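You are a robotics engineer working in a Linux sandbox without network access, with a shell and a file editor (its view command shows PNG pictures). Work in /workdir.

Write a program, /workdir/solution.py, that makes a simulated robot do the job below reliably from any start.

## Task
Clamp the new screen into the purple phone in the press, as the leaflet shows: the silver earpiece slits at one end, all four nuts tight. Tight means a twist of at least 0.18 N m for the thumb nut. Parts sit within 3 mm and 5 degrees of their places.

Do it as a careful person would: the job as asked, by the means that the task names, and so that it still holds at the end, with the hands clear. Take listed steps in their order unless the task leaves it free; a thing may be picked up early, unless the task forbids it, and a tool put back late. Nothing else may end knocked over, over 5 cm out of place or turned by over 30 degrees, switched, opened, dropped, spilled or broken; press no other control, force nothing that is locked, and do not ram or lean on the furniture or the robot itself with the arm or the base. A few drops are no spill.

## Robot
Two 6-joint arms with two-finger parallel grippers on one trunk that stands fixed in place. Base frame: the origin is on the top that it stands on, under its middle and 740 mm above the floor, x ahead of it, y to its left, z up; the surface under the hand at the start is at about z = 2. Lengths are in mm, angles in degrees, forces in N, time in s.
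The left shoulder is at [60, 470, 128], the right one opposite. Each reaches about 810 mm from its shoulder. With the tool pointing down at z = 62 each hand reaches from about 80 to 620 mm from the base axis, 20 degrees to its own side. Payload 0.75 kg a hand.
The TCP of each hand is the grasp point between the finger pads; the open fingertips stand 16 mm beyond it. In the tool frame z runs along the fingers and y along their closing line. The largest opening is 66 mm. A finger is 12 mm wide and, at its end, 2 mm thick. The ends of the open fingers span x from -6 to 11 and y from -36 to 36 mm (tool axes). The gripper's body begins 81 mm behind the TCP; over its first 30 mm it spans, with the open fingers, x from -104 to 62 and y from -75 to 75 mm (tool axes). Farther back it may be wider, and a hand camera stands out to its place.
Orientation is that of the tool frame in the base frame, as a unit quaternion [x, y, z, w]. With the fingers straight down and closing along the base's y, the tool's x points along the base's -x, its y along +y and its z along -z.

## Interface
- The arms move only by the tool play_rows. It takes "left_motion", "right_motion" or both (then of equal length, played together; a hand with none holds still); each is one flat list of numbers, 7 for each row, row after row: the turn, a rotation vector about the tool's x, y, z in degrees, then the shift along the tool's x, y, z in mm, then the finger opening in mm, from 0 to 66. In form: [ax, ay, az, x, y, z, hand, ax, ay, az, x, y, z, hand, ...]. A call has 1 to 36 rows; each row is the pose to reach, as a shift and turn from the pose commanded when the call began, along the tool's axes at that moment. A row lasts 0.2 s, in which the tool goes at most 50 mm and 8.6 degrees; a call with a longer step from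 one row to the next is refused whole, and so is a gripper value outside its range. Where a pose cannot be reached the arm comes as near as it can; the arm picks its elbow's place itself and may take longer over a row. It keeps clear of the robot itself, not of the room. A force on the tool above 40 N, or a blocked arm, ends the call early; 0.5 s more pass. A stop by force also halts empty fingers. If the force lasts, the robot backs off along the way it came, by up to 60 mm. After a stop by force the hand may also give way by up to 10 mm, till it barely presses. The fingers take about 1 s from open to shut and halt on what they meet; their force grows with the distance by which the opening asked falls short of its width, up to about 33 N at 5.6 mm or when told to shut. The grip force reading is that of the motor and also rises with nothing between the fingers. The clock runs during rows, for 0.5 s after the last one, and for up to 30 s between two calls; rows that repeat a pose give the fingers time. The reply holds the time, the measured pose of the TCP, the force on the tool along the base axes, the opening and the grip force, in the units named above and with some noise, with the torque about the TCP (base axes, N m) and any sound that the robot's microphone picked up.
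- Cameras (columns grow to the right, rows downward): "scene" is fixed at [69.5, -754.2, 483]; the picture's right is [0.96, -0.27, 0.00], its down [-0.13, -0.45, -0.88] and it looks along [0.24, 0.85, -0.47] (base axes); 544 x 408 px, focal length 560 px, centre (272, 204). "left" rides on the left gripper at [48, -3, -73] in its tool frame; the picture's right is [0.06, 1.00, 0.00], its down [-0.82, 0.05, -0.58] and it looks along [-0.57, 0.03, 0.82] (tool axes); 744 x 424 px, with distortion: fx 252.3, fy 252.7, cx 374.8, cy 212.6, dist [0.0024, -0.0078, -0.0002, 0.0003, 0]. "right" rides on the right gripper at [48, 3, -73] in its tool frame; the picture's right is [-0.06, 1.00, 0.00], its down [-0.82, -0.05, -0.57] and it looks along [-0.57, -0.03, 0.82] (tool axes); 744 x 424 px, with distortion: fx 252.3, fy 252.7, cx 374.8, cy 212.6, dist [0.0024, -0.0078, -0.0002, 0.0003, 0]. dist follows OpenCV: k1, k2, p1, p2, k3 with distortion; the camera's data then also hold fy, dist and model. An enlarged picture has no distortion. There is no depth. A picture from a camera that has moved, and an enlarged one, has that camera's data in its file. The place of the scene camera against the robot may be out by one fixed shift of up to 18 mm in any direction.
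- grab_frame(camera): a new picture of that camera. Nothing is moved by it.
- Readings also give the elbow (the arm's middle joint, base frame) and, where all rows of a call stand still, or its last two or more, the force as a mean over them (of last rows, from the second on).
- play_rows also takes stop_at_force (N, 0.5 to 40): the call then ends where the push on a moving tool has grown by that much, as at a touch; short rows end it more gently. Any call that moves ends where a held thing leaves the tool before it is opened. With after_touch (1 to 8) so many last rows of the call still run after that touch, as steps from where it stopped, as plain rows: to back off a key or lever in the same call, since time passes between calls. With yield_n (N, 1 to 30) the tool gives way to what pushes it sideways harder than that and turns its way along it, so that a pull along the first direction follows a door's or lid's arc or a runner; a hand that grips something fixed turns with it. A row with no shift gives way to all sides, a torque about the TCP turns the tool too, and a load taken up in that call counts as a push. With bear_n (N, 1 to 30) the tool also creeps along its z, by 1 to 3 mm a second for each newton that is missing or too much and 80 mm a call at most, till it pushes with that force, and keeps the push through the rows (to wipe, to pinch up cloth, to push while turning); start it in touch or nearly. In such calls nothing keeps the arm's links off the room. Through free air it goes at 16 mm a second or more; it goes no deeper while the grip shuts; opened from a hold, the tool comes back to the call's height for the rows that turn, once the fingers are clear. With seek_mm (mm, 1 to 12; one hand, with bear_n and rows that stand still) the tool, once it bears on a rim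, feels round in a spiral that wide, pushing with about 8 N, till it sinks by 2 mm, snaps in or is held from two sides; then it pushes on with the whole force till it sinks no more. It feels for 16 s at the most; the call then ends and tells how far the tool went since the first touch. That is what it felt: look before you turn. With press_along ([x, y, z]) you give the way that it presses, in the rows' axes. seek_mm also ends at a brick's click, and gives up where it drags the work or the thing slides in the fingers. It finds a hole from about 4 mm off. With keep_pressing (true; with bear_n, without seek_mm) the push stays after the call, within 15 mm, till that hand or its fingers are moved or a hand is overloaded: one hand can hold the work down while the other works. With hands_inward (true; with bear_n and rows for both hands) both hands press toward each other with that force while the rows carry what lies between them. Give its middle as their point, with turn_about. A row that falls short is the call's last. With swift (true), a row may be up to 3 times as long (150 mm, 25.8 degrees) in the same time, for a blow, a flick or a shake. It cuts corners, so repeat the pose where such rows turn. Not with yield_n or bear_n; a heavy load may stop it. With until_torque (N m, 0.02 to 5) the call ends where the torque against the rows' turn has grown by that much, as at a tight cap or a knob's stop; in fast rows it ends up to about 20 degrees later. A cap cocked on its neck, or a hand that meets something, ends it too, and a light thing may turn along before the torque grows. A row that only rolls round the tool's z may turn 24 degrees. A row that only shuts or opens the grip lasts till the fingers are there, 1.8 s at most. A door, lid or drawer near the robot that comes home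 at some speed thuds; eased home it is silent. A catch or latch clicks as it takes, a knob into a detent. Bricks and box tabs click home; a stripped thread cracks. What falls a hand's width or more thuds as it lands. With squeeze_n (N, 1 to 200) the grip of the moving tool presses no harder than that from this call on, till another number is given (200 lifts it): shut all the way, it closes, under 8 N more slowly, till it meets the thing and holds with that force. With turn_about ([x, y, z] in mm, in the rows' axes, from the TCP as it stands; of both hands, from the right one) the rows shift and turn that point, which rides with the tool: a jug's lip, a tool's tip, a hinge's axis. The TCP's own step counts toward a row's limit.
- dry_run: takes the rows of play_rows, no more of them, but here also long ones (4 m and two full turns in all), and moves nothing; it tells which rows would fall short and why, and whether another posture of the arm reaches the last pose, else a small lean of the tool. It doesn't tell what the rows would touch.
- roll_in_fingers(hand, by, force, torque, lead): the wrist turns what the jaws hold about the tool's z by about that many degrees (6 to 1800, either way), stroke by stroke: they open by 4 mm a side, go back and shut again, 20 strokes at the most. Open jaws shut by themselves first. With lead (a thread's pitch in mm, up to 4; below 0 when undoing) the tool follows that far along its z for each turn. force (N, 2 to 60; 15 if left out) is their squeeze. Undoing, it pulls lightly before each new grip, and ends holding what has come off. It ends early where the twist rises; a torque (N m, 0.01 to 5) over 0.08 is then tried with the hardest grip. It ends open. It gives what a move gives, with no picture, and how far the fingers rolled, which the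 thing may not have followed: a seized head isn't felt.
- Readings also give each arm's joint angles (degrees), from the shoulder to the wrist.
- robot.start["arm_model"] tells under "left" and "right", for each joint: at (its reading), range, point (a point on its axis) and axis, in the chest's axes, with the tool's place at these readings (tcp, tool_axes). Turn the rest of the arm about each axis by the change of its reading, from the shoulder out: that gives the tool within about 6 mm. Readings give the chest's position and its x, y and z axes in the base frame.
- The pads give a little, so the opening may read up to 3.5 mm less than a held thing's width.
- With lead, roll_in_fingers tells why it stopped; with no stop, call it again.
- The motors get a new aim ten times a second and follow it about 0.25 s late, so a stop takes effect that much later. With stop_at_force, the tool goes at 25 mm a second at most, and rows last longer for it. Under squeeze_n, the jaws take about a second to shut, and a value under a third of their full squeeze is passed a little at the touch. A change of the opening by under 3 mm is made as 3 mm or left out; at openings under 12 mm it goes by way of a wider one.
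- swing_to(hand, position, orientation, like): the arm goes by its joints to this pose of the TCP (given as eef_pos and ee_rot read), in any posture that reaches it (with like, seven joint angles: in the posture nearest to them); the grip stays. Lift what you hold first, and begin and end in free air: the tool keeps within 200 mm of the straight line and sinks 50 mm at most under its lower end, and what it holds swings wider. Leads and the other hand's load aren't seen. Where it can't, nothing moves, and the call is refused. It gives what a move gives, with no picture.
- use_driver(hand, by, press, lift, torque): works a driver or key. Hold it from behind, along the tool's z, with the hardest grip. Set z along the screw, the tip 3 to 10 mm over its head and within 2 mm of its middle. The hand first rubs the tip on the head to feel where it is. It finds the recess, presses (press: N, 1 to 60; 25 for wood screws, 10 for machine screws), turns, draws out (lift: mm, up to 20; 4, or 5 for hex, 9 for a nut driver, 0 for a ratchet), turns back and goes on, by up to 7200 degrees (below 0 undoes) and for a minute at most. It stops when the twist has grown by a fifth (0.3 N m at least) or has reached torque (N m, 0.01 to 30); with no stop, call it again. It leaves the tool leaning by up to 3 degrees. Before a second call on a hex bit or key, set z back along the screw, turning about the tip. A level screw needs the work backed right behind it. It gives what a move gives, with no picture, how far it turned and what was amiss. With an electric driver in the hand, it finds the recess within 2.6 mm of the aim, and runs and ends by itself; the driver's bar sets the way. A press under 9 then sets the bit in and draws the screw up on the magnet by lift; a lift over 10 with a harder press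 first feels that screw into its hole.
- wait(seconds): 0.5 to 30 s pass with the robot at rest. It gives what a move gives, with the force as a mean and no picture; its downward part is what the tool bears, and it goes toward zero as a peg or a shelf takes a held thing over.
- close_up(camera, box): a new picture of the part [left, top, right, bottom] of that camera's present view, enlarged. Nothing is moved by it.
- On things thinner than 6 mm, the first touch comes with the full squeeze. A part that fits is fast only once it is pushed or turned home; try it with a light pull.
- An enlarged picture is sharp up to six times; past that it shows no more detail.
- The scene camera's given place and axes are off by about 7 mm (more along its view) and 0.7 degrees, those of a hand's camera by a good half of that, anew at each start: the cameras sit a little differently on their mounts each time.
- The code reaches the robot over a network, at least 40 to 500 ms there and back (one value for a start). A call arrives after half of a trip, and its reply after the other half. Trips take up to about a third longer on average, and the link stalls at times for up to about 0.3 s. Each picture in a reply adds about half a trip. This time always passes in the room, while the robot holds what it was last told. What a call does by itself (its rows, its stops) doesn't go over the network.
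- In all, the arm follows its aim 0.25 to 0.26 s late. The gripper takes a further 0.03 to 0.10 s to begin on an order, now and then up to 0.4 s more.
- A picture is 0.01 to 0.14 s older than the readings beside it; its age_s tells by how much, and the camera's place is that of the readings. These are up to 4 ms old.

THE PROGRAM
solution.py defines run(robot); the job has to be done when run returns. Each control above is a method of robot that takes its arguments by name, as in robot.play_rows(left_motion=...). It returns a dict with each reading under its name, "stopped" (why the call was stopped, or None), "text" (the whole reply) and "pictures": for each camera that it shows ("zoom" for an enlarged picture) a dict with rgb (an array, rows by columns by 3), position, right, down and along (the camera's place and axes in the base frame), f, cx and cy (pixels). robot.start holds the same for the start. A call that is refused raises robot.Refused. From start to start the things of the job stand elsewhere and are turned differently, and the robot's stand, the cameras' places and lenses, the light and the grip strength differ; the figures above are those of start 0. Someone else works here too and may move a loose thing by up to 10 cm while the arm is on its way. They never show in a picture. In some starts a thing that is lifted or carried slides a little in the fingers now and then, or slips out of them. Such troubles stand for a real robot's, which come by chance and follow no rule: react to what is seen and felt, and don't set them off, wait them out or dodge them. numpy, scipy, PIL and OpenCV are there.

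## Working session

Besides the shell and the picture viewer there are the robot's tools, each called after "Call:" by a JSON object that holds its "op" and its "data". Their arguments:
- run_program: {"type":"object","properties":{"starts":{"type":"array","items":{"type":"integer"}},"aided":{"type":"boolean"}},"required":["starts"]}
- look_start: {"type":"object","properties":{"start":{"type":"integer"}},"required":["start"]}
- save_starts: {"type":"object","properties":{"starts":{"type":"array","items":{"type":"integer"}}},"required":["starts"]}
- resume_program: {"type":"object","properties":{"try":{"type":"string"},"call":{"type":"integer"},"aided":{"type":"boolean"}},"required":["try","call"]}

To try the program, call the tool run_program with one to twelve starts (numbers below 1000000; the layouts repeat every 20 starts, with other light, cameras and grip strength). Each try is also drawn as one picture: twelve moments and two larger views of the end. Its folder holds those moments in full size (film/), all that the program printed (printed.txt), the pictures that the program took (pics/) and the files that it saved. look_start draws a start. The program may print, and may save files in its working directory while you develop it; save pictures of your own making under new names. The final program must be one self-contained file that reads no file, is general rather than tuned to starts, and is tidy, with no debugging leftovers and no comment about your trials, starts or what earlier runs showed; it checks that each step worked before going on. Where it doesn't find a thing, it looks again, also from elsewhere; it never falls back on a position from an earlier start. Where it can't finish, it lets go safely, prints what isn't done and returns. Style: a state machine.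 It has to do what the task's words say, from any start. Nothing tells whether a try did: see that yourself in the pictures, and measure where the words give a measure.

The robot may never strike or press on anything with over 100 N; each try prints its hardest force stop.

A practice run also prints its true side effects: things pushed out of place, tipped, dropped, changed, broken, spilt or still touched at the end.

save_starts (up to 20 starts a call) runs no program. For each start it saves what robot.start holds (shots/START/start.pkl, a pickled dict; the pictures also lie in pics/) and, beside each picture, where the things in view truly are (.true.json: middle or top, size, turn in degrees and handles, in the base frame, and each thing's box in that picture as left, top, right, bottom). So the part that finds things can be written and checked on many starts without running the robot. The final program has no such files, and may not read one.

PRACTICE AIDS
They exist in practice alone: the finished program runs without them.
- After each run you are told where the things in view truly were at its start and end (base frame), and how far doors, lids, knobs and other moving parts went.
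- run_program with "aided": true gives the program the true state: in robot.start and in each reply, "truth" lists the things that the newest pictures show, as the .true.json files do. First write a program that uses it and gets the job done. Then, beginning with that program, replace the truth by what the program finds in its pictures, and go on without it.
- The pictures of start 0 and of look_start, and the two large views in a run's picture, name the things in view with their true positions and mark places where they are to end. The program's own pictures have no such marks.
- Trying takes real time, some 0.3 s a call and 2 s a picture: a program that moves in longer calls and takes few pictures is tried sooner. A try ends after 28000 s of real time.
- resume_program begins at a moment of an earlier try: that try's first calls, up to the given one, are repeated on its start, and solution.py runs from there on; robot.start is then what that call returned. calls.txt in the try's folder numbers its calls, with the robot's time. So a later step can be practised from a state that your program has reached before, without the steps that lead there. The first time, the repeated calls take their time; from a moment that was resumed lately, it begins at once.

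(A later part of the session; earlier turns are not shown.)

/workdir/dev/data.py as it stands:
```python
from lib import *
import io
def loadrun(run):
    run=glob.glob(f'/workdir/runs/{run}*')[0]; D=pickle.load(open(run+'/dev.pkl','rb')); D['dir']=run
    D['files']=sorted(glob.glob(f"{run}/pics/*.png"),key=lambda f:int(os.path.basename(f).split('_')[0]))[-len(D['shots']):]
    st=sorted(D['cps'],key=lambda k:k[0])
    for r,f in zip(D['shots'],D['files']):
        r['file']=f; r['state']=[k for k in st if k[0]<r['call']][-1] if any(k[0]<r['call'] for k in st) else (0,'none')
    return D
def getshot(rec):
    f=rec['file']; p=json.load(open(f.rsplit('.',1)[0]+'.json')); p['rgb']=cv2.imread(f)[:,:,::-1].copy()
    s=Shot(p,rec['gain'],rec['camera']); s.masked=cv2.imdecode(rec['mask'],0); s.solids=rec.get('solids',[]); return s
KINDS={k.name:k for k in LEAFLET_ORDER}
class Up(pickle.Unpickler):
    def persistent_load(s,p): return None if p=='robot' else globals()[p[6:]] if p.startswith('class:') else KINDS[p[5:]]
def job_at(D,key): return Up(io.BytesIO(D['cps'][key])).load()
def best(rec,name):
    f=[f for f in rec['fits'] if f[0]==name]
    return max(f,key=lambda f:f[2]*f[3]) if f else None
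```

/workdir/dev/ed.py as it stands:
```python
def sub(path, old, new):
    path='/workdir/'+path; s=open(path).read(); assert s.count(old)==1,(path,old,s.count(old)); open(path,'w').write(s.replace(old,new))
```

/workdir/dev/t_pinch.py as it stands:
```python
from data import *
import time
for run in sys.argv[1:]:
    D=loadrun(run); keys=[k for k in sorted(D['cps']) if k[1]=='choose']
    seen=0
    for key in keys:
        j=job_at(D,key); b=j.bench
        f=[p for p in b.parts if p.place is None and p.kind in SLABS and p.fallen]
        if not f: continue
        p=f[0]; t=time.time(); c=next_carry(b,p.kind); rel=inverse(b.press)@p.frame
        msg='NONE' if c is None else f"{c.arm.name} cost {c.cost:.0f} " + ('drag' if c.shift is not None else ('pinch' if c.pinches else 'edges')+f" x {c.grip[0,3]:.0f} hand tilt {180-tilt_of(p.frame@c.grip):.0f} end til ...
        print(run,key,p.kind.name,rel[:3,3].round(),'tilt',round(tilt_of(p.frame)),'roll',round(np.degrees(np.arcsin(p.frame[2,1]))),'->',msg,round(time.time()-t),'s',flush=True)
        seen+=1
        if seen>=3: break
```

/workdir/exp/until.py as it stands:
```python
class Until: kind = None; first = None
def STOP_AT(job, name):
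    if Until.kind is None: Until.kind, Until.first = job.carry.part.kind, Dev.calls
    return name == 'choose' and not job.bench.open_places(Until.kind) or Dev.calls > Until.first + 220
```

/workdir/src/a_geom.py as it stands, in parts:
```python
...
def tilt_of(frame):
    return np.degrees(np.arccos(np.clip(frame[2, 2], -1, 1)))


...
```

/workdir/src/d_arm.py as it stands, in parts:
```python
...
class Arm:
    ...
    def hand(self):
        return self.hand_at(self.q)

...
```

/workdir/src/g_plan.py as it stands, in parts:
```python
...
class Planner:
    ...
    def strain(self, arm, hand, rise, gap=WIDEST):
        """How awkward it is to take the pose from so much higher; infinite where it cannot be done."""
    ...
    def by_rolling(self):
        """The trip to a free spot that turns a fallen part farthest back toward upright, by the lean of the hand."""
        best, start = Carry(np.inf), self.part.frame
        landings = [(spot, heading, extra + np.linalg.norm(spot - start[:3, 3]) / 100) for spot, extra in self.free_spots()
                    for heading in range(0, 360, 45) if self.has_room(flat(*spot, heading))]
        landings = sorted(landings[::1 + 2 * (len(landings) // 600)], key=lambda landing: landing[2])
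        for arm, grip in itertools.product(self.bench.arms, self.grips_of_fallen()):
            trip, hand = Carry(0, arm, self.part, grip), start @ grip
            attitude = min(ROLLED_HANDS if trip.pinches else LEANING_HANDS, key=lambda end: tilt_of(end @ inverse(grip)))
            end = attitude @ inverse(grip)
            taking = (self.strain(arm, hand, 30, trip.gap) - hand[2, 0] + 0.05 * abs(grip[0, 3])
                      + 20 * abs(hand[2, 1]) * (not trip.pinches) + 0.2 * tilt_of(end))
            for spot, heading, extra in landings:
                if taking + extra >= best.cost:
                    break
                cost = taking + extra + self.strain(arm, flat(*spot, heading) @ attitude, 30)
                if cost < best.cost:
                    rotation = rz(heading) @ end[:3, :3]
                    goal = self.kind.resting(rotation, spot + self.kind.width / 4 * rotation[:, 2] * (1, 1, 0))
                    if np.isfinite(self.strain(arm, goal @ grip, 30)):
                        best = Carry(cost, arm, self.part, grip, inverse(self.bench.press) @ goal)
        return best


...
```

Call:
{"op": "resume_program", "data": {"try": "044_start79", "call": 218}}

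```text
start 79: the program ran to its end; ended at 523 s after 81 calls; force stops 0; side effects: none; picture: runs/047_start79/film.png
truly, at the start (base frame, mm): corner stop middle [397.0, 278.0, 8.0], turned -1.0 degrees; corner stop middle [384.0, 121.0, 8.0], turned -173.0 degrees; corner stop middle [253.0, 349.0, 7.0], turned -116.0 degrees; corner stop middle [162.0, 185.0, 8.0], turned 93.0 degrees; base pad middle [320.0, 102.0, 12.0], turned -90.0 degrees; glued phone body middle [293.0, 250.0, 6.0], turned -88.0 degrees; new screen middle [320.0, -42.0, 10.0], turned -90.0 degrees; top pad middle [270.0, -256.0, 6.0], turned -86.0 degrees; pressure plate middle [119.0, -220.0, 20.0], turned 91.0 degrees; nylon spacer middle [197.0, 326.0, 7.0], turned 9.0 degrees; nylon spacer middle [219.0, 285.0, 7.0], turned -100.0 degrees; nylon spacer middle [410.0, 69.0, 7.0], turned 113.0 degrees; nylon spacer middle [127.0, -105.0, 7.0], turned 105.0 degrees; thumb nut middle [394.0, 21.0, 9.0], turned -79.0 degrees; thumb nut middle [297.0, -159.0, 9.0], turned -117.0 degrees; thumb nut middle [396.0, -151.0, 9.0], turned 114.0 degrees
truly, at the end (base frame, mm): corner stop middle [168.0, -35.0, 24.0], turned -180.0 degrees; corner stop middle [231.0, 95.0, 24.0], turned -1.0 degrees; corner stop middle [231.0, -34.0, 24.0], turned -90.0 degrees; corner stop middle [169.0, 95.0, 24.0], turned 91.0 degrees; base pad middle [199.0, 32.0, 21.0], turned -91.0 degrees; glued phone body middle [293.0, 250.0, 6.0], turned -88.0 degrees; new screen middle [320.0, -42.0, 10.0], turned -90.0 degrees; top pad middle [270.0, -256.0, 6.0], turned -86.0 degrees; pressure plate middle [119.0, -220.0, 20.0], turned 91.0 degrees; nylon spacer middle [197.0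, 326.0, 7.0], turned 9.0 degrees; nylon spacer middle [219.0, 285.0, 7.0], turned -100.0 degrees; nylon spacer middle [410.0, 69.0, 7.0], turned 113.0 degrees; nylon spacer middle [127.0, -105.0, 7.0], turned 105.0 degrees; thumb nut middle [394.0, 21.0, 9.0], turned -79.0 degrees; thumb nut middle [297.0, -159.0, 9.0], turned -117.0 degrees; thumb nut middle [396.0, -151.0, 9.0], turned 114.0 degrees
[218] Looking for the base pad again.
[237] Looking for the base pad again.
[253] Setback in grasp: the left arm was stopped: stopped in row 6 (left hand): the held thing left the tool; the commanded pose is now the measured one
[257] Looking for the base pad again.
[282] Setback in align: the left arm was stopped: stopped in row 5 (left hand): the held thing left the tool; the commanded pose is now the measured one
[286] Looking for the base pad again.
calls 299 sim 523 real 293 cpu 34
```

```bash
cd /workdir; grep -v "locate\|press q" runs/046_start73/notes.txt | cut -c1-190 | sed -n 1,48p; echo; grep -v "locate\|press q" runs/047_start79/notes.txt | cut -c1-190 | sed -n 5,26p
```

```text
[189 0] STATE seek
[189 0] PRINT Looking for the base pad again.
[190 297]   move l 9 to [227.2 108.8 229.7] dq [ -0.5  -9.3 -13.8   1.6  25.5 -31.1] miss [ 0.23  0.05  0.   -0.38  2.77 -0.27] F [-0.7, 2.3, -1.8] w 12.9
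[192 300]   move l 4 to [227.4 107.4 229.7] dq [-0.1  0.4 -0.6 -0.1 -0.1 -0.1] miss [ 0.1   0.09 -0.01 -0.2   1.43 -0.3 ] F [0.6, -0.6, 0.1] w 12.9
[194 305]   move l 19 to [208.9  53.4 232.7] dq [ -5.8   8.7 -12.3   0.9   2.5 -95.7] miss [-0.54 -0.13 -0.04  0.94  0.41  2.72] F [2.2, -3.1, 2.4] w 12.9
[195 305] STATE choose
[195 305] STATE straddle
[196 323]   move l 21 to [233.5  63.8  75.7] dq [ -6.3   0.6  32.5  22.9 -34.7  98.4] miss [ 0.05  0.11  0.14 -0.27  1.36  0.05] F [-1.6, 5.2, -1.1] w 28.1
[197 324]   hover 1 miss [ 0.09 -0.09 -0.05 -0.45  0.46  0.9 ] trim [-0.04  0.06 -0.11 -0.08  0.2  -0.01] F [0.5, -0.9, 2.4]
[197 324] STATE grasp
[198 327]   sink z 37.9 miss [ 0.11  0.11 -0.58 -2.32 -1.27 -0.17] F [0.0, -0.7, 3.6] w 28.1
[199 328]   fingers (16,) {} w 18.5 grip 7.2
[200 329]   sink z 37.9 miss [-0.07  0.13 -0.9  -3.53 -0.47 -1.32] F [-2.7, -2.2, 8.0] w 18.5
[201 330]   fingers (0,) {'squeeze_n': 14} w 18.5 grip 13.8
[201 330] PRINT Setback in grasp: the fingers did not close on the base pad
[201 330] STATE recover
[202 331]   fingers (28.0,) {} w 28.4 grip 0.1
[203 333]   move l 4 to [236.7  61.   54.4] dq [-1.  -2.  -0.9 -0.7  3.   0.4] miss [-0.12 -0.02  0.05 -1.28 -0.99 -0.9 ] F [0.6, -3.1, -1.0] w 28.4
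[203 333] STATE seek
[203 333] PRINT Looking for the base pad again.
[204 336]   move l 10 to [239.8  96.9 228. ] dq [ 12.4  -7.4 -26.5 -24.3  37.4  -2.7] miss [ 0.58 -0.01 -0.49 -0.3   0.64 -2.04] F [-1.9, 4.1, -3.8] w 14.5
[206 338]   move l 4 to [239.3  95.9 231.2] dq [ 0.1 -0.2 -0.1 -0.3 -0.2 -0.4] miss [-0.13  0.08  0.06 -0.73 -0.37  1.2 ] F [0.6, -1.5, 0.0] w 14.5
[208 343]   move l 19 to [222.2  42.6 231. ] dq [ -5.5   8.9 -12.8   1.    3.1 -95.3] miss [-0.54 -0.15 -0.15  0.82 -0.25  0.98] F [1.3, -2.0, 2.0] w 14.5
[209 343] STATE choose
[209 343] STATE straddle
[210 362]   move l 22 to [239.   43.6  86.2] dq [ -4.8   0.7  28.8  16.  -31.4 104.9] miss [ 0.13  0.09 -0.05 -0.61  0.69  1.82] F [-0.4, 2.0, 0.0] w 28.4
[211 364]   hover 1 miss [ 0.08  0.34 -0.06  0.87 -0.55 -0.49] trim [-0.18 -0.11  0.16  0.22  0.03 -0.45] F [0.5, -0.4, 3.9]
[211 364] STATE grasp
[212 366]   sink z 45.4 miss [ 0.09  0.19 -0.35 -1.33  0.02 -0.59] F [-0.3, -1.2, 2.8] w 28.4
[213 367]   fingers (16,) {} w 16.2 grip 0.0
[214 368]   sink z 45.4 miss [-0.45  0.04 -0.75 -1.36 -0.5  -4.88] F [1.5, -3.5, 0.9] w 16.2
[215 370]   fingers (0,) {'squeeze_n': 14} w 4.3 grip 13.9
[216 372]   move l 4 to [254.6  42.7  60.9] dq [ 0.  -1.6 -1.7 -0.5  3.1  1.1] miss [ 0.19 -0.02  0.32  0.81 -0.05 -0.89] F [1.1, -3.3, -0.3] w 4.3
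[216 372] STATE bring
[217 376]   move l 16 to [155.3 216.   44.4] dq [-25.9 -24.9  47.6  27.3  -3.6 -46.8] miss [ 0.5  -0.05  0.05  1.46  1.58 -0.86] F [1.2, -1.4, -0.7] w 4.3
[217 376] STATE put_down
[219 379]   hover 2 miss [-0.15 -0.27  0.11  0.34 -0.97 -0.58] trim [-0.18 -0.08 -0.15  0.02  0.09 -0.22] F [1.2, -0.5, 2.6]
[220 380]   sink z 29.8 miss [-0.28 -0.9  -0.4   0.31 -1.47  2.95] F [-3.4, 2.9, 11.9] w 5.0
[220 380] STATE release
[221 382]   fingers (67,) {} w 66.0 grip 0.0
[222 384]   move l 5 to [137.5 214.5  55.7] dq [-4.1 -3.4 -2.2 -4.   6.   2.1] miss [-0.22  0.03  0.13  1.15 -0.81  0.8 ] F [-0.6, -1.5, 0.0] w 66.0
[222 384] STATE seek
[222 384] PRINT Looking for the base pad again.
[223 387]   move l 12 to [159.4 242.4 227. ] dq [ 37.2 -17.5 -28.8 -43.2  29.3  38.2] miss [ 0.38  0.23  0.26 -2.15  0.44 -2.98] F [-0.6, -0.3, -2.5] w 13.5
[225 389]   move l 4 to [154.9 215.1 227.9] dq [-3.4  4.4 -4.4  0.1 -0.4  0.6] miss [ 0.51  0.37 -0.06  0.08  1.19 -2.12] F [-0.9, 1.7, -3.4] w 13.5
[227 394]   move l 20 to [113.7 203.5 231. ] dq [ -10.    -1.1    0.6    1.1   -1.  -100. ] miss [-0.62 -0.07 -0.21  0.4  -0.66  1.05] F [0.7, 0.6, 0.0] w 13.5
[228 394] STATE choose
[228 394] STATE approach base pad left place 0 cost 4.7 lean 4 shift None at [2.99 0.  ]

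[223 363]   move l 19 to [193.4  42.6 231.9] dq [ -5.    9.3 -13.7  -0.2   4.7 -95.2] miss [-0.4  -0.03 -0.16  0.83  1.48  1.86] F [0.3, 0.1, 0.6] w 13.9
[224 363] STATE choose
[224 363] STATE straddle
[225 378]   move l 26 to [257.6  39.5  89. ] dq [ 19.6  23.7  -4.  -27.8   3.2 133.3] miss [-0.21 -0.22 -0.24 -1.09 -1.6   3.26] F [4.9, -5.4, 1.1] w 27.7
[227 381]   hover 2 miss [-0.45  0.08 -0.06  0.06  0.02  2.1 ] trim [ 0.15 -0.06  0.02  0.09  0.01  0.03] F [-0.3, -1.9, 2.0]
[227 381] STATE grasp
[228 383]   sink z 53.0 miss [ 0.29  0.32  0.47  3.4   1.63 -3.59] F [4.2, -4.3, 1.5] w 27.7
[229 384]   fingers (16,) {} w 15.5 grip 0.0
[230 385]   sink z 53.0 miss [ 0.3   0.53  0.61  2.45  1.6  -4.45] F [4.8, -7.3, 1.2] w 15.8
[231 386]   fingers (0,) {'squeeze_n': 14} w 5.0 grip 12.7
[232 388]   move l 4 to [231.6  44.2  69.9] dq [-0.  -1.3 -1.6 -0.2  2.6 -1.4] miss [ 0.2   0.29 -0.02 -1.27  0.68 -0.15] F [-0.8, 0.2, -1.5] w 4.3
[232 388] STATE bring
[233 392]   move l 15 to [121.6 199.7  45.9] dq [  1.  -30.6  56.8  -2.3 -23.6  12.3] miss [ 0.07  0.15 -0.   -1.51  0.83  0.16] F [-1.5, 0.4, -2.7] w 4.3
[233 392] STATE put_down
[234 394]   hover 1 miss [ 0.19  0.31  0.03 -0.31  0.87 -0.43] trim [ 0.06 -0.16 -0.08  0.18 -0.17 -0.03] F [0.5, -1.0, 1.9]
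[235 395]   sink z 30.3 miss [-0.26  0.44  0.47  0.43 -1.04  2.69] F [1.3, -0.8, 8.2] w 4.3
[235 395] STATE release
[236 397]   fingers (67,) {} w 66.0 grip 0.0
[237 399]   move l 5 to [140.3 199.8  56. ] dq [ 2.5 -1.4 -3.9  1.9  5.5 -1.1] miss [ 0.23  0.13 -0.07 -1.55  0.53  0.66] F [-0.8, 1.1, -0.7] w 66.0
[237 399] STATE seek
[237 399] PRINT Looking for the base pad again.
[238 402]   move l 13 to [116.2 192.9 228.3] dq [-27.7 -24.2 -16.8  30.2  13.4 -51.6] miss [ 0.48  0.2  -0.32  0.61  0.77 -1.66] F [1.3, -0.1, -2.3] w 13.9
```

View /workdir/runs/046_start73/film.png

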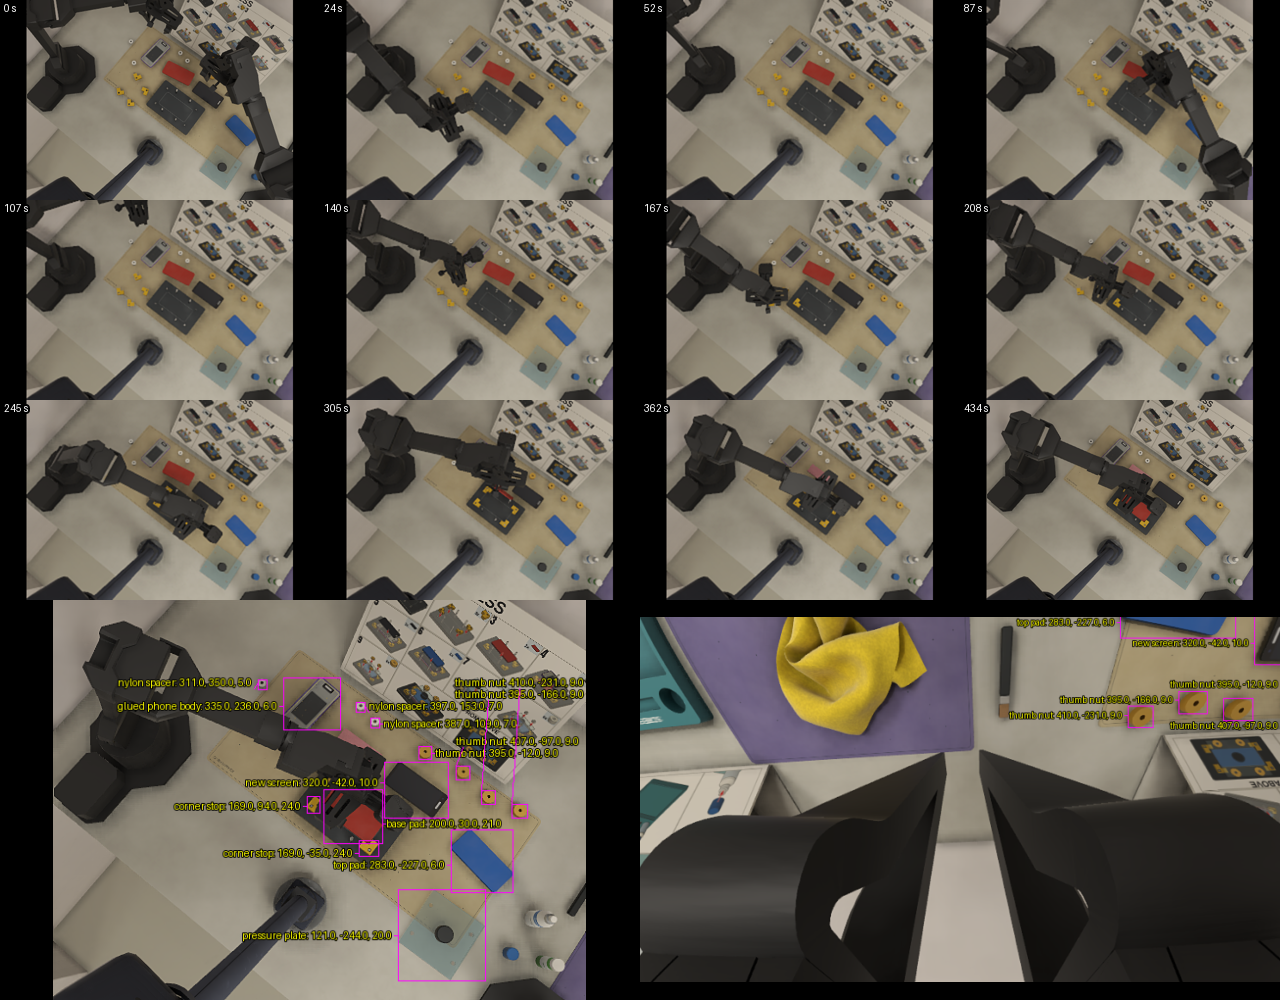

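```bash
cd /workdir/dev; python3 - <<'EOF'
from ed import sub
sub('src/g_plan.py', """            taking = (self.strain(arm, hand, 30, trip.gap) - hand[2, 0] + 0.05 * abs(grip[0, 3])
                      + 20 * abs(hand[2, 1]) * (not trip.pinches) + 0.2 * tilt_of(end))
""", """            taking = self.strain(arm, hand, 30, trip.gap) - hand[2, 0] + 0.05 * abs(grip[0, 3]) + 0.2 * tilt_of(end)
            taking += self.strain(arm, hand, 30, 0) if trip.pinches else 20 * abs(hand[2, 1])
""")
EOF
(python3 t_pinch.py 044_start73 044_start74 > /tmp/p1.txt & python3 t_pinch.py 044_start79 044_start80 044_start81  > /tmp/p2.txt; wait); cat /tmp/p1.txt /tmp/p2.txt | cut -c1-150; cd ..; python3 build.py resume 044_start73 189 seek resume 044_start74 206 seek resume 044_start75 211 seek resume 044_start77 197 seek resume 044_start79 218 seek resume 044_start80 230 seek resume 044_start81 201 seek exp exp/until.py | tail -1
```

```text
044_start73 (195, 'choose') base pad [62. 28. 11.] tilt 65 roll 65 -> left cost 17 pinch x -23 hand tilt 17 end tilt 44 at [-31. 200.   5.] 1 s
044_start73 (208, 'choose') base pad [53. 23. 12.] tilt 66 roll 66 -> left cost 17 pinch x -13 hand tilt 16 end tilt 44 at [-31. 200.   5.] 1 s
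044_start74 (268, 'choose') base pad [58. 34.  3.] tilt 61 roll -61 -> left cost 13 pinch x -42 hand tilt 21 end tilt 44 at [-11. 180.   4.] 1 s
044_start79 (224, 'choose') base pad [25. 23. 21.] tilt 45 roll -45 -> left cost 17 pinch x -13 hand tilt 37 end tilt 44 at [-87. 180.   5.] 1 s
044_start80 (253, 'choose') base pad [61. 31.  2.] tilt 60 roll -60 -> right cost 20 pinch x 27 hand tilt 22 end tilt 44 at [-158. -133.    3.] 1 s
044_start81 (213, 'choose') base pad [60. 35. 13.] tilt 66 roll -66 -> left cost 17 pinch x -22 hand tilt 16 end tilt 44 at [-114.  160.    3.] 1 s
044_start81 (230, 'choose') base pad [50. 35. 13.] tilt 69 roll -69 -> left cost 17 pinch x -17 hand tilt 13 end tilt 44 at [-114.  160.    4.] 1 s
044_start81 (264, 'choose') base pad [63. 34. 10.] tilt 58 roll 58 -> left cost 17 pinch x 22 hand tilt 24 end tilt 44 at [-114.  160.    3.] 1 s
2060 lines
```

Call:
{"op": "resume_program", "data": {"try": "044_start74", "call": 206}}

```text
start 74: the program ran to its end; ended at 625 s after 87 calls; force stops 0; side effects: none; picture: runs/048_start74/film.png
truly, at the start (base frame, mm): corner stop middle [285.0, 324.0, 8.0], turned -121.0 degrees; corner stop middle [174.0, 365.0, 8.0], turned 67.0 degrees; corner stop middle [184.0, 286.0, 8.0], turned 6.0 degrees; corner stop middle [237.0, 364.0, 8.0], turned -87.0 degrees; base pad middle [370.0, 202.0, 12.0], turned -90.0 degrees; glued phone body middle [356.0, 364.0, 6.0], turned -86.0 degrees; new screen middle [370.0, 58.0, 10.0], turned -90.0 degrees; top pad middle [424.0, -173.0, 6.0], turned -129.0 degrees; pressure plate middle [230.0, -144.0, 20.0], turned -1.0 degrees; nylon spacer middle [446.0, 273.0, 7.0], turned 78.0 degrees; nylon spacer middle [285.0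, 394.0, 7.0], turned -109.0 degrees; nylon spacer middle [455.0, 185.0, 7.0], turned -135.0 degrees; nylon spacer middle [427.0, 349.0, 7.0], turned 61.0 degrees; thumb nut middle [449.0, 111.0, 9.0], turned -74.0 degrees; thumb nut middle [441.0, 58.0, 9.0], turned -96.0 degrees; thumb nut middle [457.0, 6.0, 9.0], turned -155.0 degrees
truly, at the end (base frame, mm): corner stop middle [219.0, 195.0, 24.0], turned 90.0 degrees; corner stop middle [281.0, 65.0, 24.0], turned -90.0 degrees; corner stop middle [281.0, 195.0, 24.0], turned 0.0 degrees; corner stop middle [219.0, 66.0, 24.0], turned 180.0 degrees; base pad middle [251.0, 129.0, 21.0], turned 90.0 degrees; glued phone body middle [356.0, 364.0, 6.0], turned -86.0 degrees; new screen middle [370.0, 58.0, 10.0], turned -90.0 degrees; top pad middle [424.0, -173.0, 6.0], turned -129.0 degrees; pressure plate middle [230.0, -144.0, 20.0], turned -1.0 degrees; nylon spacer middle [446.0, 273.0, 7.0], turned 78.0 degrees; nylon spacer middle [285.0, 394.0, 7.0], turned -109.0 degrees; nylon spacer middle [455.0, 185.0, 7.0], turned -135.0 degrees; thumb nut middle [449.0, 111.0, 9.0], turned -74.0 degrees; thumb nut middle [441.0, 58.0, 9.0], turned -96.0 degrees; thumb nut middle [457.0, 6.0, 9.0], turned -155.0 degrees; thumb nut middle [295.0, -46.0, 9.0], turned 96.0 degrees
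[206] Looking for the base pad again.
[262] Looking for the base pad again.
calls 293 sim 624 real 363 cpu 44
```

Call:
{"op": "resume_program", "data": {"try": "044_start75", "call": 211}}

```text
start 75: the program ran to its end; ended at 449 s after 52 calls; force stops 0; side effects: none; picture: runs/049_start75/film.png
truly, at the start (base frame, mm): corner stop middle [115.0, 254.0, 8.0], turned 63.0 degrees; corner stop middle [103.0, 142.0, 7.0], turned -137.0 degrees; corner stop middle [169.0, 223.0, 8.0], turned -14.0 degrees; corner stop middle [106.0, -13.0, 7.0], turned -12.0 degrees; base pad middle [320.0, 152.0, 12.0], turned -90.0 degrees; glued phone body middle [352.0, 308.0, 6.0], turned -108.0 degrees; new screen middle [320.0, 8.0, 10.0], turned -90.0 degrees; top pad middle [337.0, -189.0, 6.0], turned -78.0 degrees; pressure plate middle [169.0, -183.0, 20.0], turned 34.0 degrees; nylon spacer middle [141.0, 360.0, 7.0], turned -11.0 degrees; nylon spacer middle [386.0, 179.0, 7.0], turned 143.0 degrees; nylon spacer middle [179.0, 319.0, 7.0], turned -114.0 degrees; nylon spacer middle [221.0, 258.0, 7.0], turned -112.0 degrees; thumb nut middle [394.0, 129.0, 9.0], turned -114.0 degrees; thumb nut middle [385.0, 56.0, 9.0], turned -103.0 degrees; thumb nut middle [379.0, -38.0, 9.0], turned -92.0 degrees
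truly, at the end (base frame, mm): corner stop middle [168.0, 145.0, 24.0], turned 90.0 degrees; corner stop middle [168.0, 15.0, 24.0], turned -180.0 degrees; corner stop middle [231.0, 145.0, 24.0], turned -5.0 degrees; corner stop middle [231.0, 16.0, 24.0], turned -90.0 degrees; base pad middle [200.0, 80.0, 21.0], turned -90.0 degrees; new screen middle [320.0, 8.0, 10.0], turned -90.0 degrees; top pad middle [337.0, -189.0, 6.0], turned -78.0 degrees; pressure plate middle [169.0, -183.0, 20.0], turned 34.0 degrees; nylon spacer middle [141.0, 360.0, 7.0], turned -11.0 degrees; nylon spacer middle [179.0, 319.0, 7.0], turned -114.0 degrees; nylon spacer middle [221.0, 258.0, 7.0], turned -112.0 degrees; thumb nut middle [394.0, 129.0, 9.0], turned -114.0 degrees; thumb nut middle [385.0, 56.0, 9.0], turned -103.0 degrees; thumb nut middle [379.0, -38.0, 9.0], turned -92.0 degrees; thumb nut middle [366.0, -89.0, 9.0], turned 154.0 degrees; press base middle [200.0, 80.0, 35.0], turned -90.0 degrees
[211] Looking for the base pad again.
calls 263 sim 448 real 171 cpu 14
```

Call:
{"op": "resume_program", "data": {"try": "044_start77", "call": 197}}

```text
start 77: the program ran to its end; ended at 389 s after 47 calls; force stops 0; side effects: none; picture: runs/050_start77/film.png
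truly, at the start (base frame, mm): corner stop middle [484.0, 215.0, 8.0], turned -2.0 degrees; corner stop middle [242.0, 369.0, 8.0], turned -23.0 degrees; corner stop middle [352.0, 400.0, 7.0], turned 165.0 degrees; corner stop middle [265.0, 221.0, 8.0], turned 148.0 degrees; base pad middle [418.0, 157.0, 12.0], turned -93.0 degrees; glued phone body middle [405.0, 302.0, 6.0], turned -90.0 degrees; new screen middle [420.0, 8.0, 10.0], turned -90.0 degrees; top pad middle [344.0, -140.0, 6.0], turned -88.0 degrees; pressure plate middle [213.0, -124.0, 20.0], turned 58.0 degrees; nylon spacer middle [535.0, 378.0, 5.0], turned -37.0 degrees; nylon spacer middle [290.0, 326.0, 7.0], turned 54.0 degrees; nylon spacer middle [493.0, 382.0, 7.0], turned -73.0 degrees; nylon spacer middle [291.0, 371.0, 7.0], turned -90.0 degrees; thumb nut middle [493.0, 115.0, 9.0], turned 127.0 degrees; thumb nut middle [485.0, 16.0, 9.0], turned -157.0 degrees; thumb nut middle [485.0, -46.0, 9.0], turned -82.0 degrees
truly, at the end (base frame, mm): corner stop middle [332.0, 144.0, 24.0], turned 1.0 degrees; corner stop middle [331.0, 16.0, 24.0], turned -90.0 degrees; corner stop middle [269.0, 145.0, 24.0], turned 90.0 degrees; corner stop middle [269.0, 15.0, 24.0], turned 180.0 degrees; base pad middle [300.0, 80.0, 21.0], turned -90.0 degrees; glued phone body middle [405.0, 302.0, 6.0], turned -90.0 degrees; new screen middle [420.0, 8.0, 10.0], turned -90.0 degrees; top pad middle [344.0, -140.0, 6.0], turned -88.0 degrees; pressure plate middle [213.0, -124.0, 20.0], turned 58.0 degrees; nylon spacer middle [535.0, 378.0, 5.0], turned -37.0 degrees; nylon spacer middle [290.0, 326.0, 7.0], turned 54.0 degrees; nylon spacer middle [493.0, 382.0, 7.0], turned -73.0 degrees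; nylon spacer middle [291.0, 371.0, 7.0], turned -90.0 degrees; thumb nut middle [493.0, 115.0, 9.0], turned 127.0 degrees; thumb nut middle [485.0, 16.0, 9.0], turned -157.0 degrees; thumb nut middle [485.0, -46.0, 9.0], turned -82.0 degrees
[197] Looking for the base pad again.
[215] Looking for the base pad again.
calls 244 sim 389 real 172 cpu 16
```

Call:
{"op": "resume_program", "data": {"try": "044_start80", "call": 230}}

```text
start 80: the program ran to its end; ended at 548 s after 57 calls; force stops 0; side effects: none; picture: runs/051_start80/film.png
truly, at the start (base frame, mm): corner stop middle [361.0, 214.0, 8.0], turned -88.0 degrees; corner stop middle [437.0, 104.0, 8.0], turned 122.0 degrees; corner stop middle [480.0, 288.0, 7.0], turned -128.0 degrees; corner stop middle [276.0, 224.0, 8.0], turned 40.0 degrees; base pad middle [365.0, 111.0, 12.0], turned -88.0 degrees; glued phone body middle [344.0, 328.0, 6.0], turned -96.0 degrees; new screen middle [369.0, -32.0, 10.0], turned -88.0 degrees; top pad middle [419.0, -248.0, 6.0], turned 160.0 degrees; pressure plate middle [175.0, -229.0, 20.0], turned -68.0 degrees; nylon spacer middle [444.0, 154.0, 7.0], turned 106.0 degrees; nylon spacer middle [221.0, 287.0, 7.0], turned -163.0 degrees; nylon spacer middle [244.0, -113.0, 7.0], turned -107.0 degrees; nylon spacer middle [321.0, -198.0, 7.0], turned -167.0 degrees; thumb nut middle [457.0, 49.0, 9.0], turned -97.0 degrees; thumb nut middle [460.0, -8.0, 9.0], turned -85.0 degrees; thumb nut middle [448.0, -65.0, 9.0], turned -121.0 degrees
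truly, at the end (base frame, mm): corner stop middle [218.0, 95.0, 24.0], turned 90.0 degrees; corner stop middle [219.0, -34.0, 24.0], turned 180.0 degrees; corner stop middle [281.0, -34.0, 24.0], turned -90.0 degrees; corner stop middle [282.0, 94.0, 24.0], turned 3.0 degrees; base pad middle [250.0, 29.0, 21.0], turned 90.0 degrees; glued phone body middle [344.0, 328.0, 6.0], turned -96.0 degrees; new screen middle [369.0, -32.0, 10.0], turned -88.0 degrees; top pad middle [419.0, -248.0, 6.0], turned 160.0 degrees; pressure plate middle [175.0, -229.0, 20.0], turned -68.0 degrees; nylon spacer middle [444.0, 154.0, 7.0], turned 106.0 degrees; nylon spacer middle [221.0, 287.0, 7.0], turned -163.0 degrees; nylon spacer middle [244.0, -113.0, 7.0], turned -107.0 degrees; nylon spacer middle [321.0, -198.0, 7.0], turned -167.0 degrees; thumb nut middle [457.0, 49.0, 9.0], turned -97.0 degrees; thumb nut middle [460.0, -8.0, 9.0], turned -85.0 degrees; thumb nut middle [448.0, -65.0, 9.0], turned -121.0 degrees
[230] Looking for the base pad again.
[250] Looking for the base pad again.
calls 287 sim 547 real 217 cpu 20
```

Call:
{"op": "resume_program", "data": {"try": "044_start81", "call": 201}}

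```text
start 81: the program ran to its end; ended at 434 s after 56 calls; force stops 0; side effects: none; picture: runs/052_start81/film.png
truly, at the start (base frame, mm): corner stop middle [401.0, 170.0, 8.0], turned 142.0 degrees; corner stop middle [116.0, 225.0, 8.0], turned 64.0 degrees; corner stop middle [231.0, 228.0, 8.0], turned -11.0 degrees; corner stop middle [172.0, 273.0, 8.0], turned -92.0 degrees; base pad middle [320.0, 102.0, 12.0], turned -90.0 degrees; glued phone body middle [309.0, 258.0, 6.0], turned -96.0 degrees; new screen middle [315.0, -41.0, 10.0], turned -90.0 degrees; top pad middle [283.0, -244.0, 6.0], turned -82.0 degrees; pressure plate middle [157.0, -213.0, 20.0], turned 105.0 degrees; nylon spacer middle [401.0, 6.0, 7.0], turned 16.0 degrees; nylon spacer middle [171.0, 226.0, 7.0], turned -106.0 degrees; nylon spacer middle [215.0, 178.0, 7.0], turned 154.0 degrees; nylon spacer middle [373.0, 241.0, 7.0], turned 36.0 degrees; thumb nut middle [399.0, 79.0, 9.0], turned -95.0 degrees; thumb nut middle [257.0, -142.0, 9.0], turned -86.0 degrees; thumb nut middle [393.0, -66.0, 9.0], turned -103.0 degrees
truly, at the end (base frame, mm): corner stop middle [169.0, -34.0, 24.0], turned 180.0 degrees; corner stop middle [169.0, 94.0, 24.0], turned 91.0 degrees; corner stop middle [231.0, 94.0, 24.0], turned 0.0 degrees; corner stop middle [231.0, -34.0, 24.0], turned -90.0 degrees; base pad middle [201.0, 31.0, 21.0], turned -91.0 degrees; glued phone body middle [309.0, 258.0, 6.0], turned -96.0 degrees; new screen middle [315.0, -41.0, 10.0], turned -90.0 degrees; top pad middle [283.0, -244.0, 6.0], turned -82.0 degrees; pressure plate middle [157.0, -213.0, 20.0], turned 105.0 degrees; nylon spacer middle [401.0,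 6.0, 7.0], turned 16.0 degrees; nylon spacer middle [171.0, 226.0, 7.0], turned -106.0 degrees; nylon spacer middle [215.0, 178.0, 7.0], turned 154.0 degrees; thumb nut middle [399.0, 79.0, 9.0], turned -95.0 degrees; thumb nut middle [257.0, -142.0, 9.0], turned -86.0 degrees; thumb nut middle [393.0, -66.0, 9.0], turned -103.0 degrees; thumb nut middle [400.0, -156.0, 9.0], turned -85.0 degrees
[201] Looking for the base pad again.
[219] Looking for the base pad again.
calls 257 sim 433 real 178 cpu 21
```

```bash
cd /workdir; grep -v "press q\|move\|hover" runs/048_start74/notes.txt | grep -v "locate" | cut -c1-150 | head -14; grep "locate" runs/048_start74/notes.txt | awk '{print $1}' | uniq -c | head -12 | tr '\n' ' '; echo; sed -n '/approach phone/,/approach screen/p' runs/045_start93/notes.txt | grep "sink\|wiggle\|MIS" | cut -c1-170; cd dev; python3 vv.py 048_start74:208 048_start74:210 048_start74:212 048_start74:214 2>&1 | tail -3; cat vv.py | head -20
```

```text
[206 0] STATE seek
[206 0] PRINT Looking for the base pad again.
[218 421] STATE choose
[218 421] STATE survey
[234 471] STATE choose
[234 471] STATE survey
[250 519] STATE choose
[250 519] STATE straddle
[252 535] STATE grasp
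[253 538]   sink z 41.2 miss [ 0.31 -0.07 -0.43 -1.3  -1.03  0.39] F [-0.1, -1.1, 3.2] w 27.8
[254 539]   fingers (16,) {} w 15.8 grip 0.0
[255 541]   sink z 41.2 miss [-0.22 -0.59 -0.61 -0.47 -1.34 -1.89] F [1.1, -2.6, 1.5] w 15.8
[256 542]   fingers (0,) {'squeeze_n': 14} w 4.3 grip 14.9
[257 545] STATE bring
     16 [212      16 [218      16 [250      16 [268       1 [270       1 [272       1 [278       1 [281       1 [292 
[241 496]   sink z 4.7 miss [ 0.13  0.13 -0.08 -0.76 -0.52 -0.52] F [0.4, -0.6, 3.1] w 66.0
[252 516]   sink z 27.1 miss [ 0.08 -0.17 -0.18 -0.2  -0.02  1.01] F [-0.3, 0.0, 2.0] w 59.6
[253 517]   sink z 24.6 miss [ 0.09 -0.18 -0.16 -0.35  1.19  0.53] F [0.7, -1.2, 3.3] w 59.6
[253 517]   MIS insert phone [ 1.24 -0.96  0.19  0.16] [-0.33  1.19 -0.97]
[258 523]   MIS inspect phone [ 0.48 -0.01  0.19  0.09] [-0.16  0.46 -0.01]
"""vv.py RUN:call ... : sheet with best fits drawn"""
from data import *
SH={k.name:k.shape for k in LEAFLET_ORDER}; SH['press']=PRESS
ims=[];lab=[];C={}
for a in sys.argv[1:]:
    if ':' not in a: continue
    run,c=a.split(':'); D=C.setdefault(run,None) or loadrun(run); C[run]=D
    rec=next(r for r in D['shots'] if r['call']==int(c)); s=getshot(rec); B={n:best(rec,n) for n in {f[0] for f in rec['fits']} if n in SH}
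    ims.append(np.clip(s.image,0,255).astype(np.uint8) if 'raw' in sys.argv else drawn(s,[(SH[n],b[1]) for n,b in B.items()])); lab.append(a[-9:]+' '+' '.join(f'{n} {b[2]:.2f}' for n,b in B.items()))
sheet(ims,'/workdir/tmp/a.png',min(2,len(ims)),lab)
```

```bash
cd /workdir; ls; wc -l src/*; ls runs | tail -5
```

```text
build.py
dev
exp
pics
runs
shots
solution.py
src
src_bak_026
src_bak_032
src_bak_035
src_bak_041
src_bak_044
src_bak_046pre
src_bak_ctx
start0
tmp
   104 src/a_geom.py
    89 src/b_shapes.py
   194 src/c_vision.py
   310 src/d_arm.py
   260 src/e_parts.py
   250 src/f_bench.py
   227 src/g_plan.py
   498 src/h_job.py
  1932 total
048_start74
049_start75
050_start77
051_start80
052_start81
```

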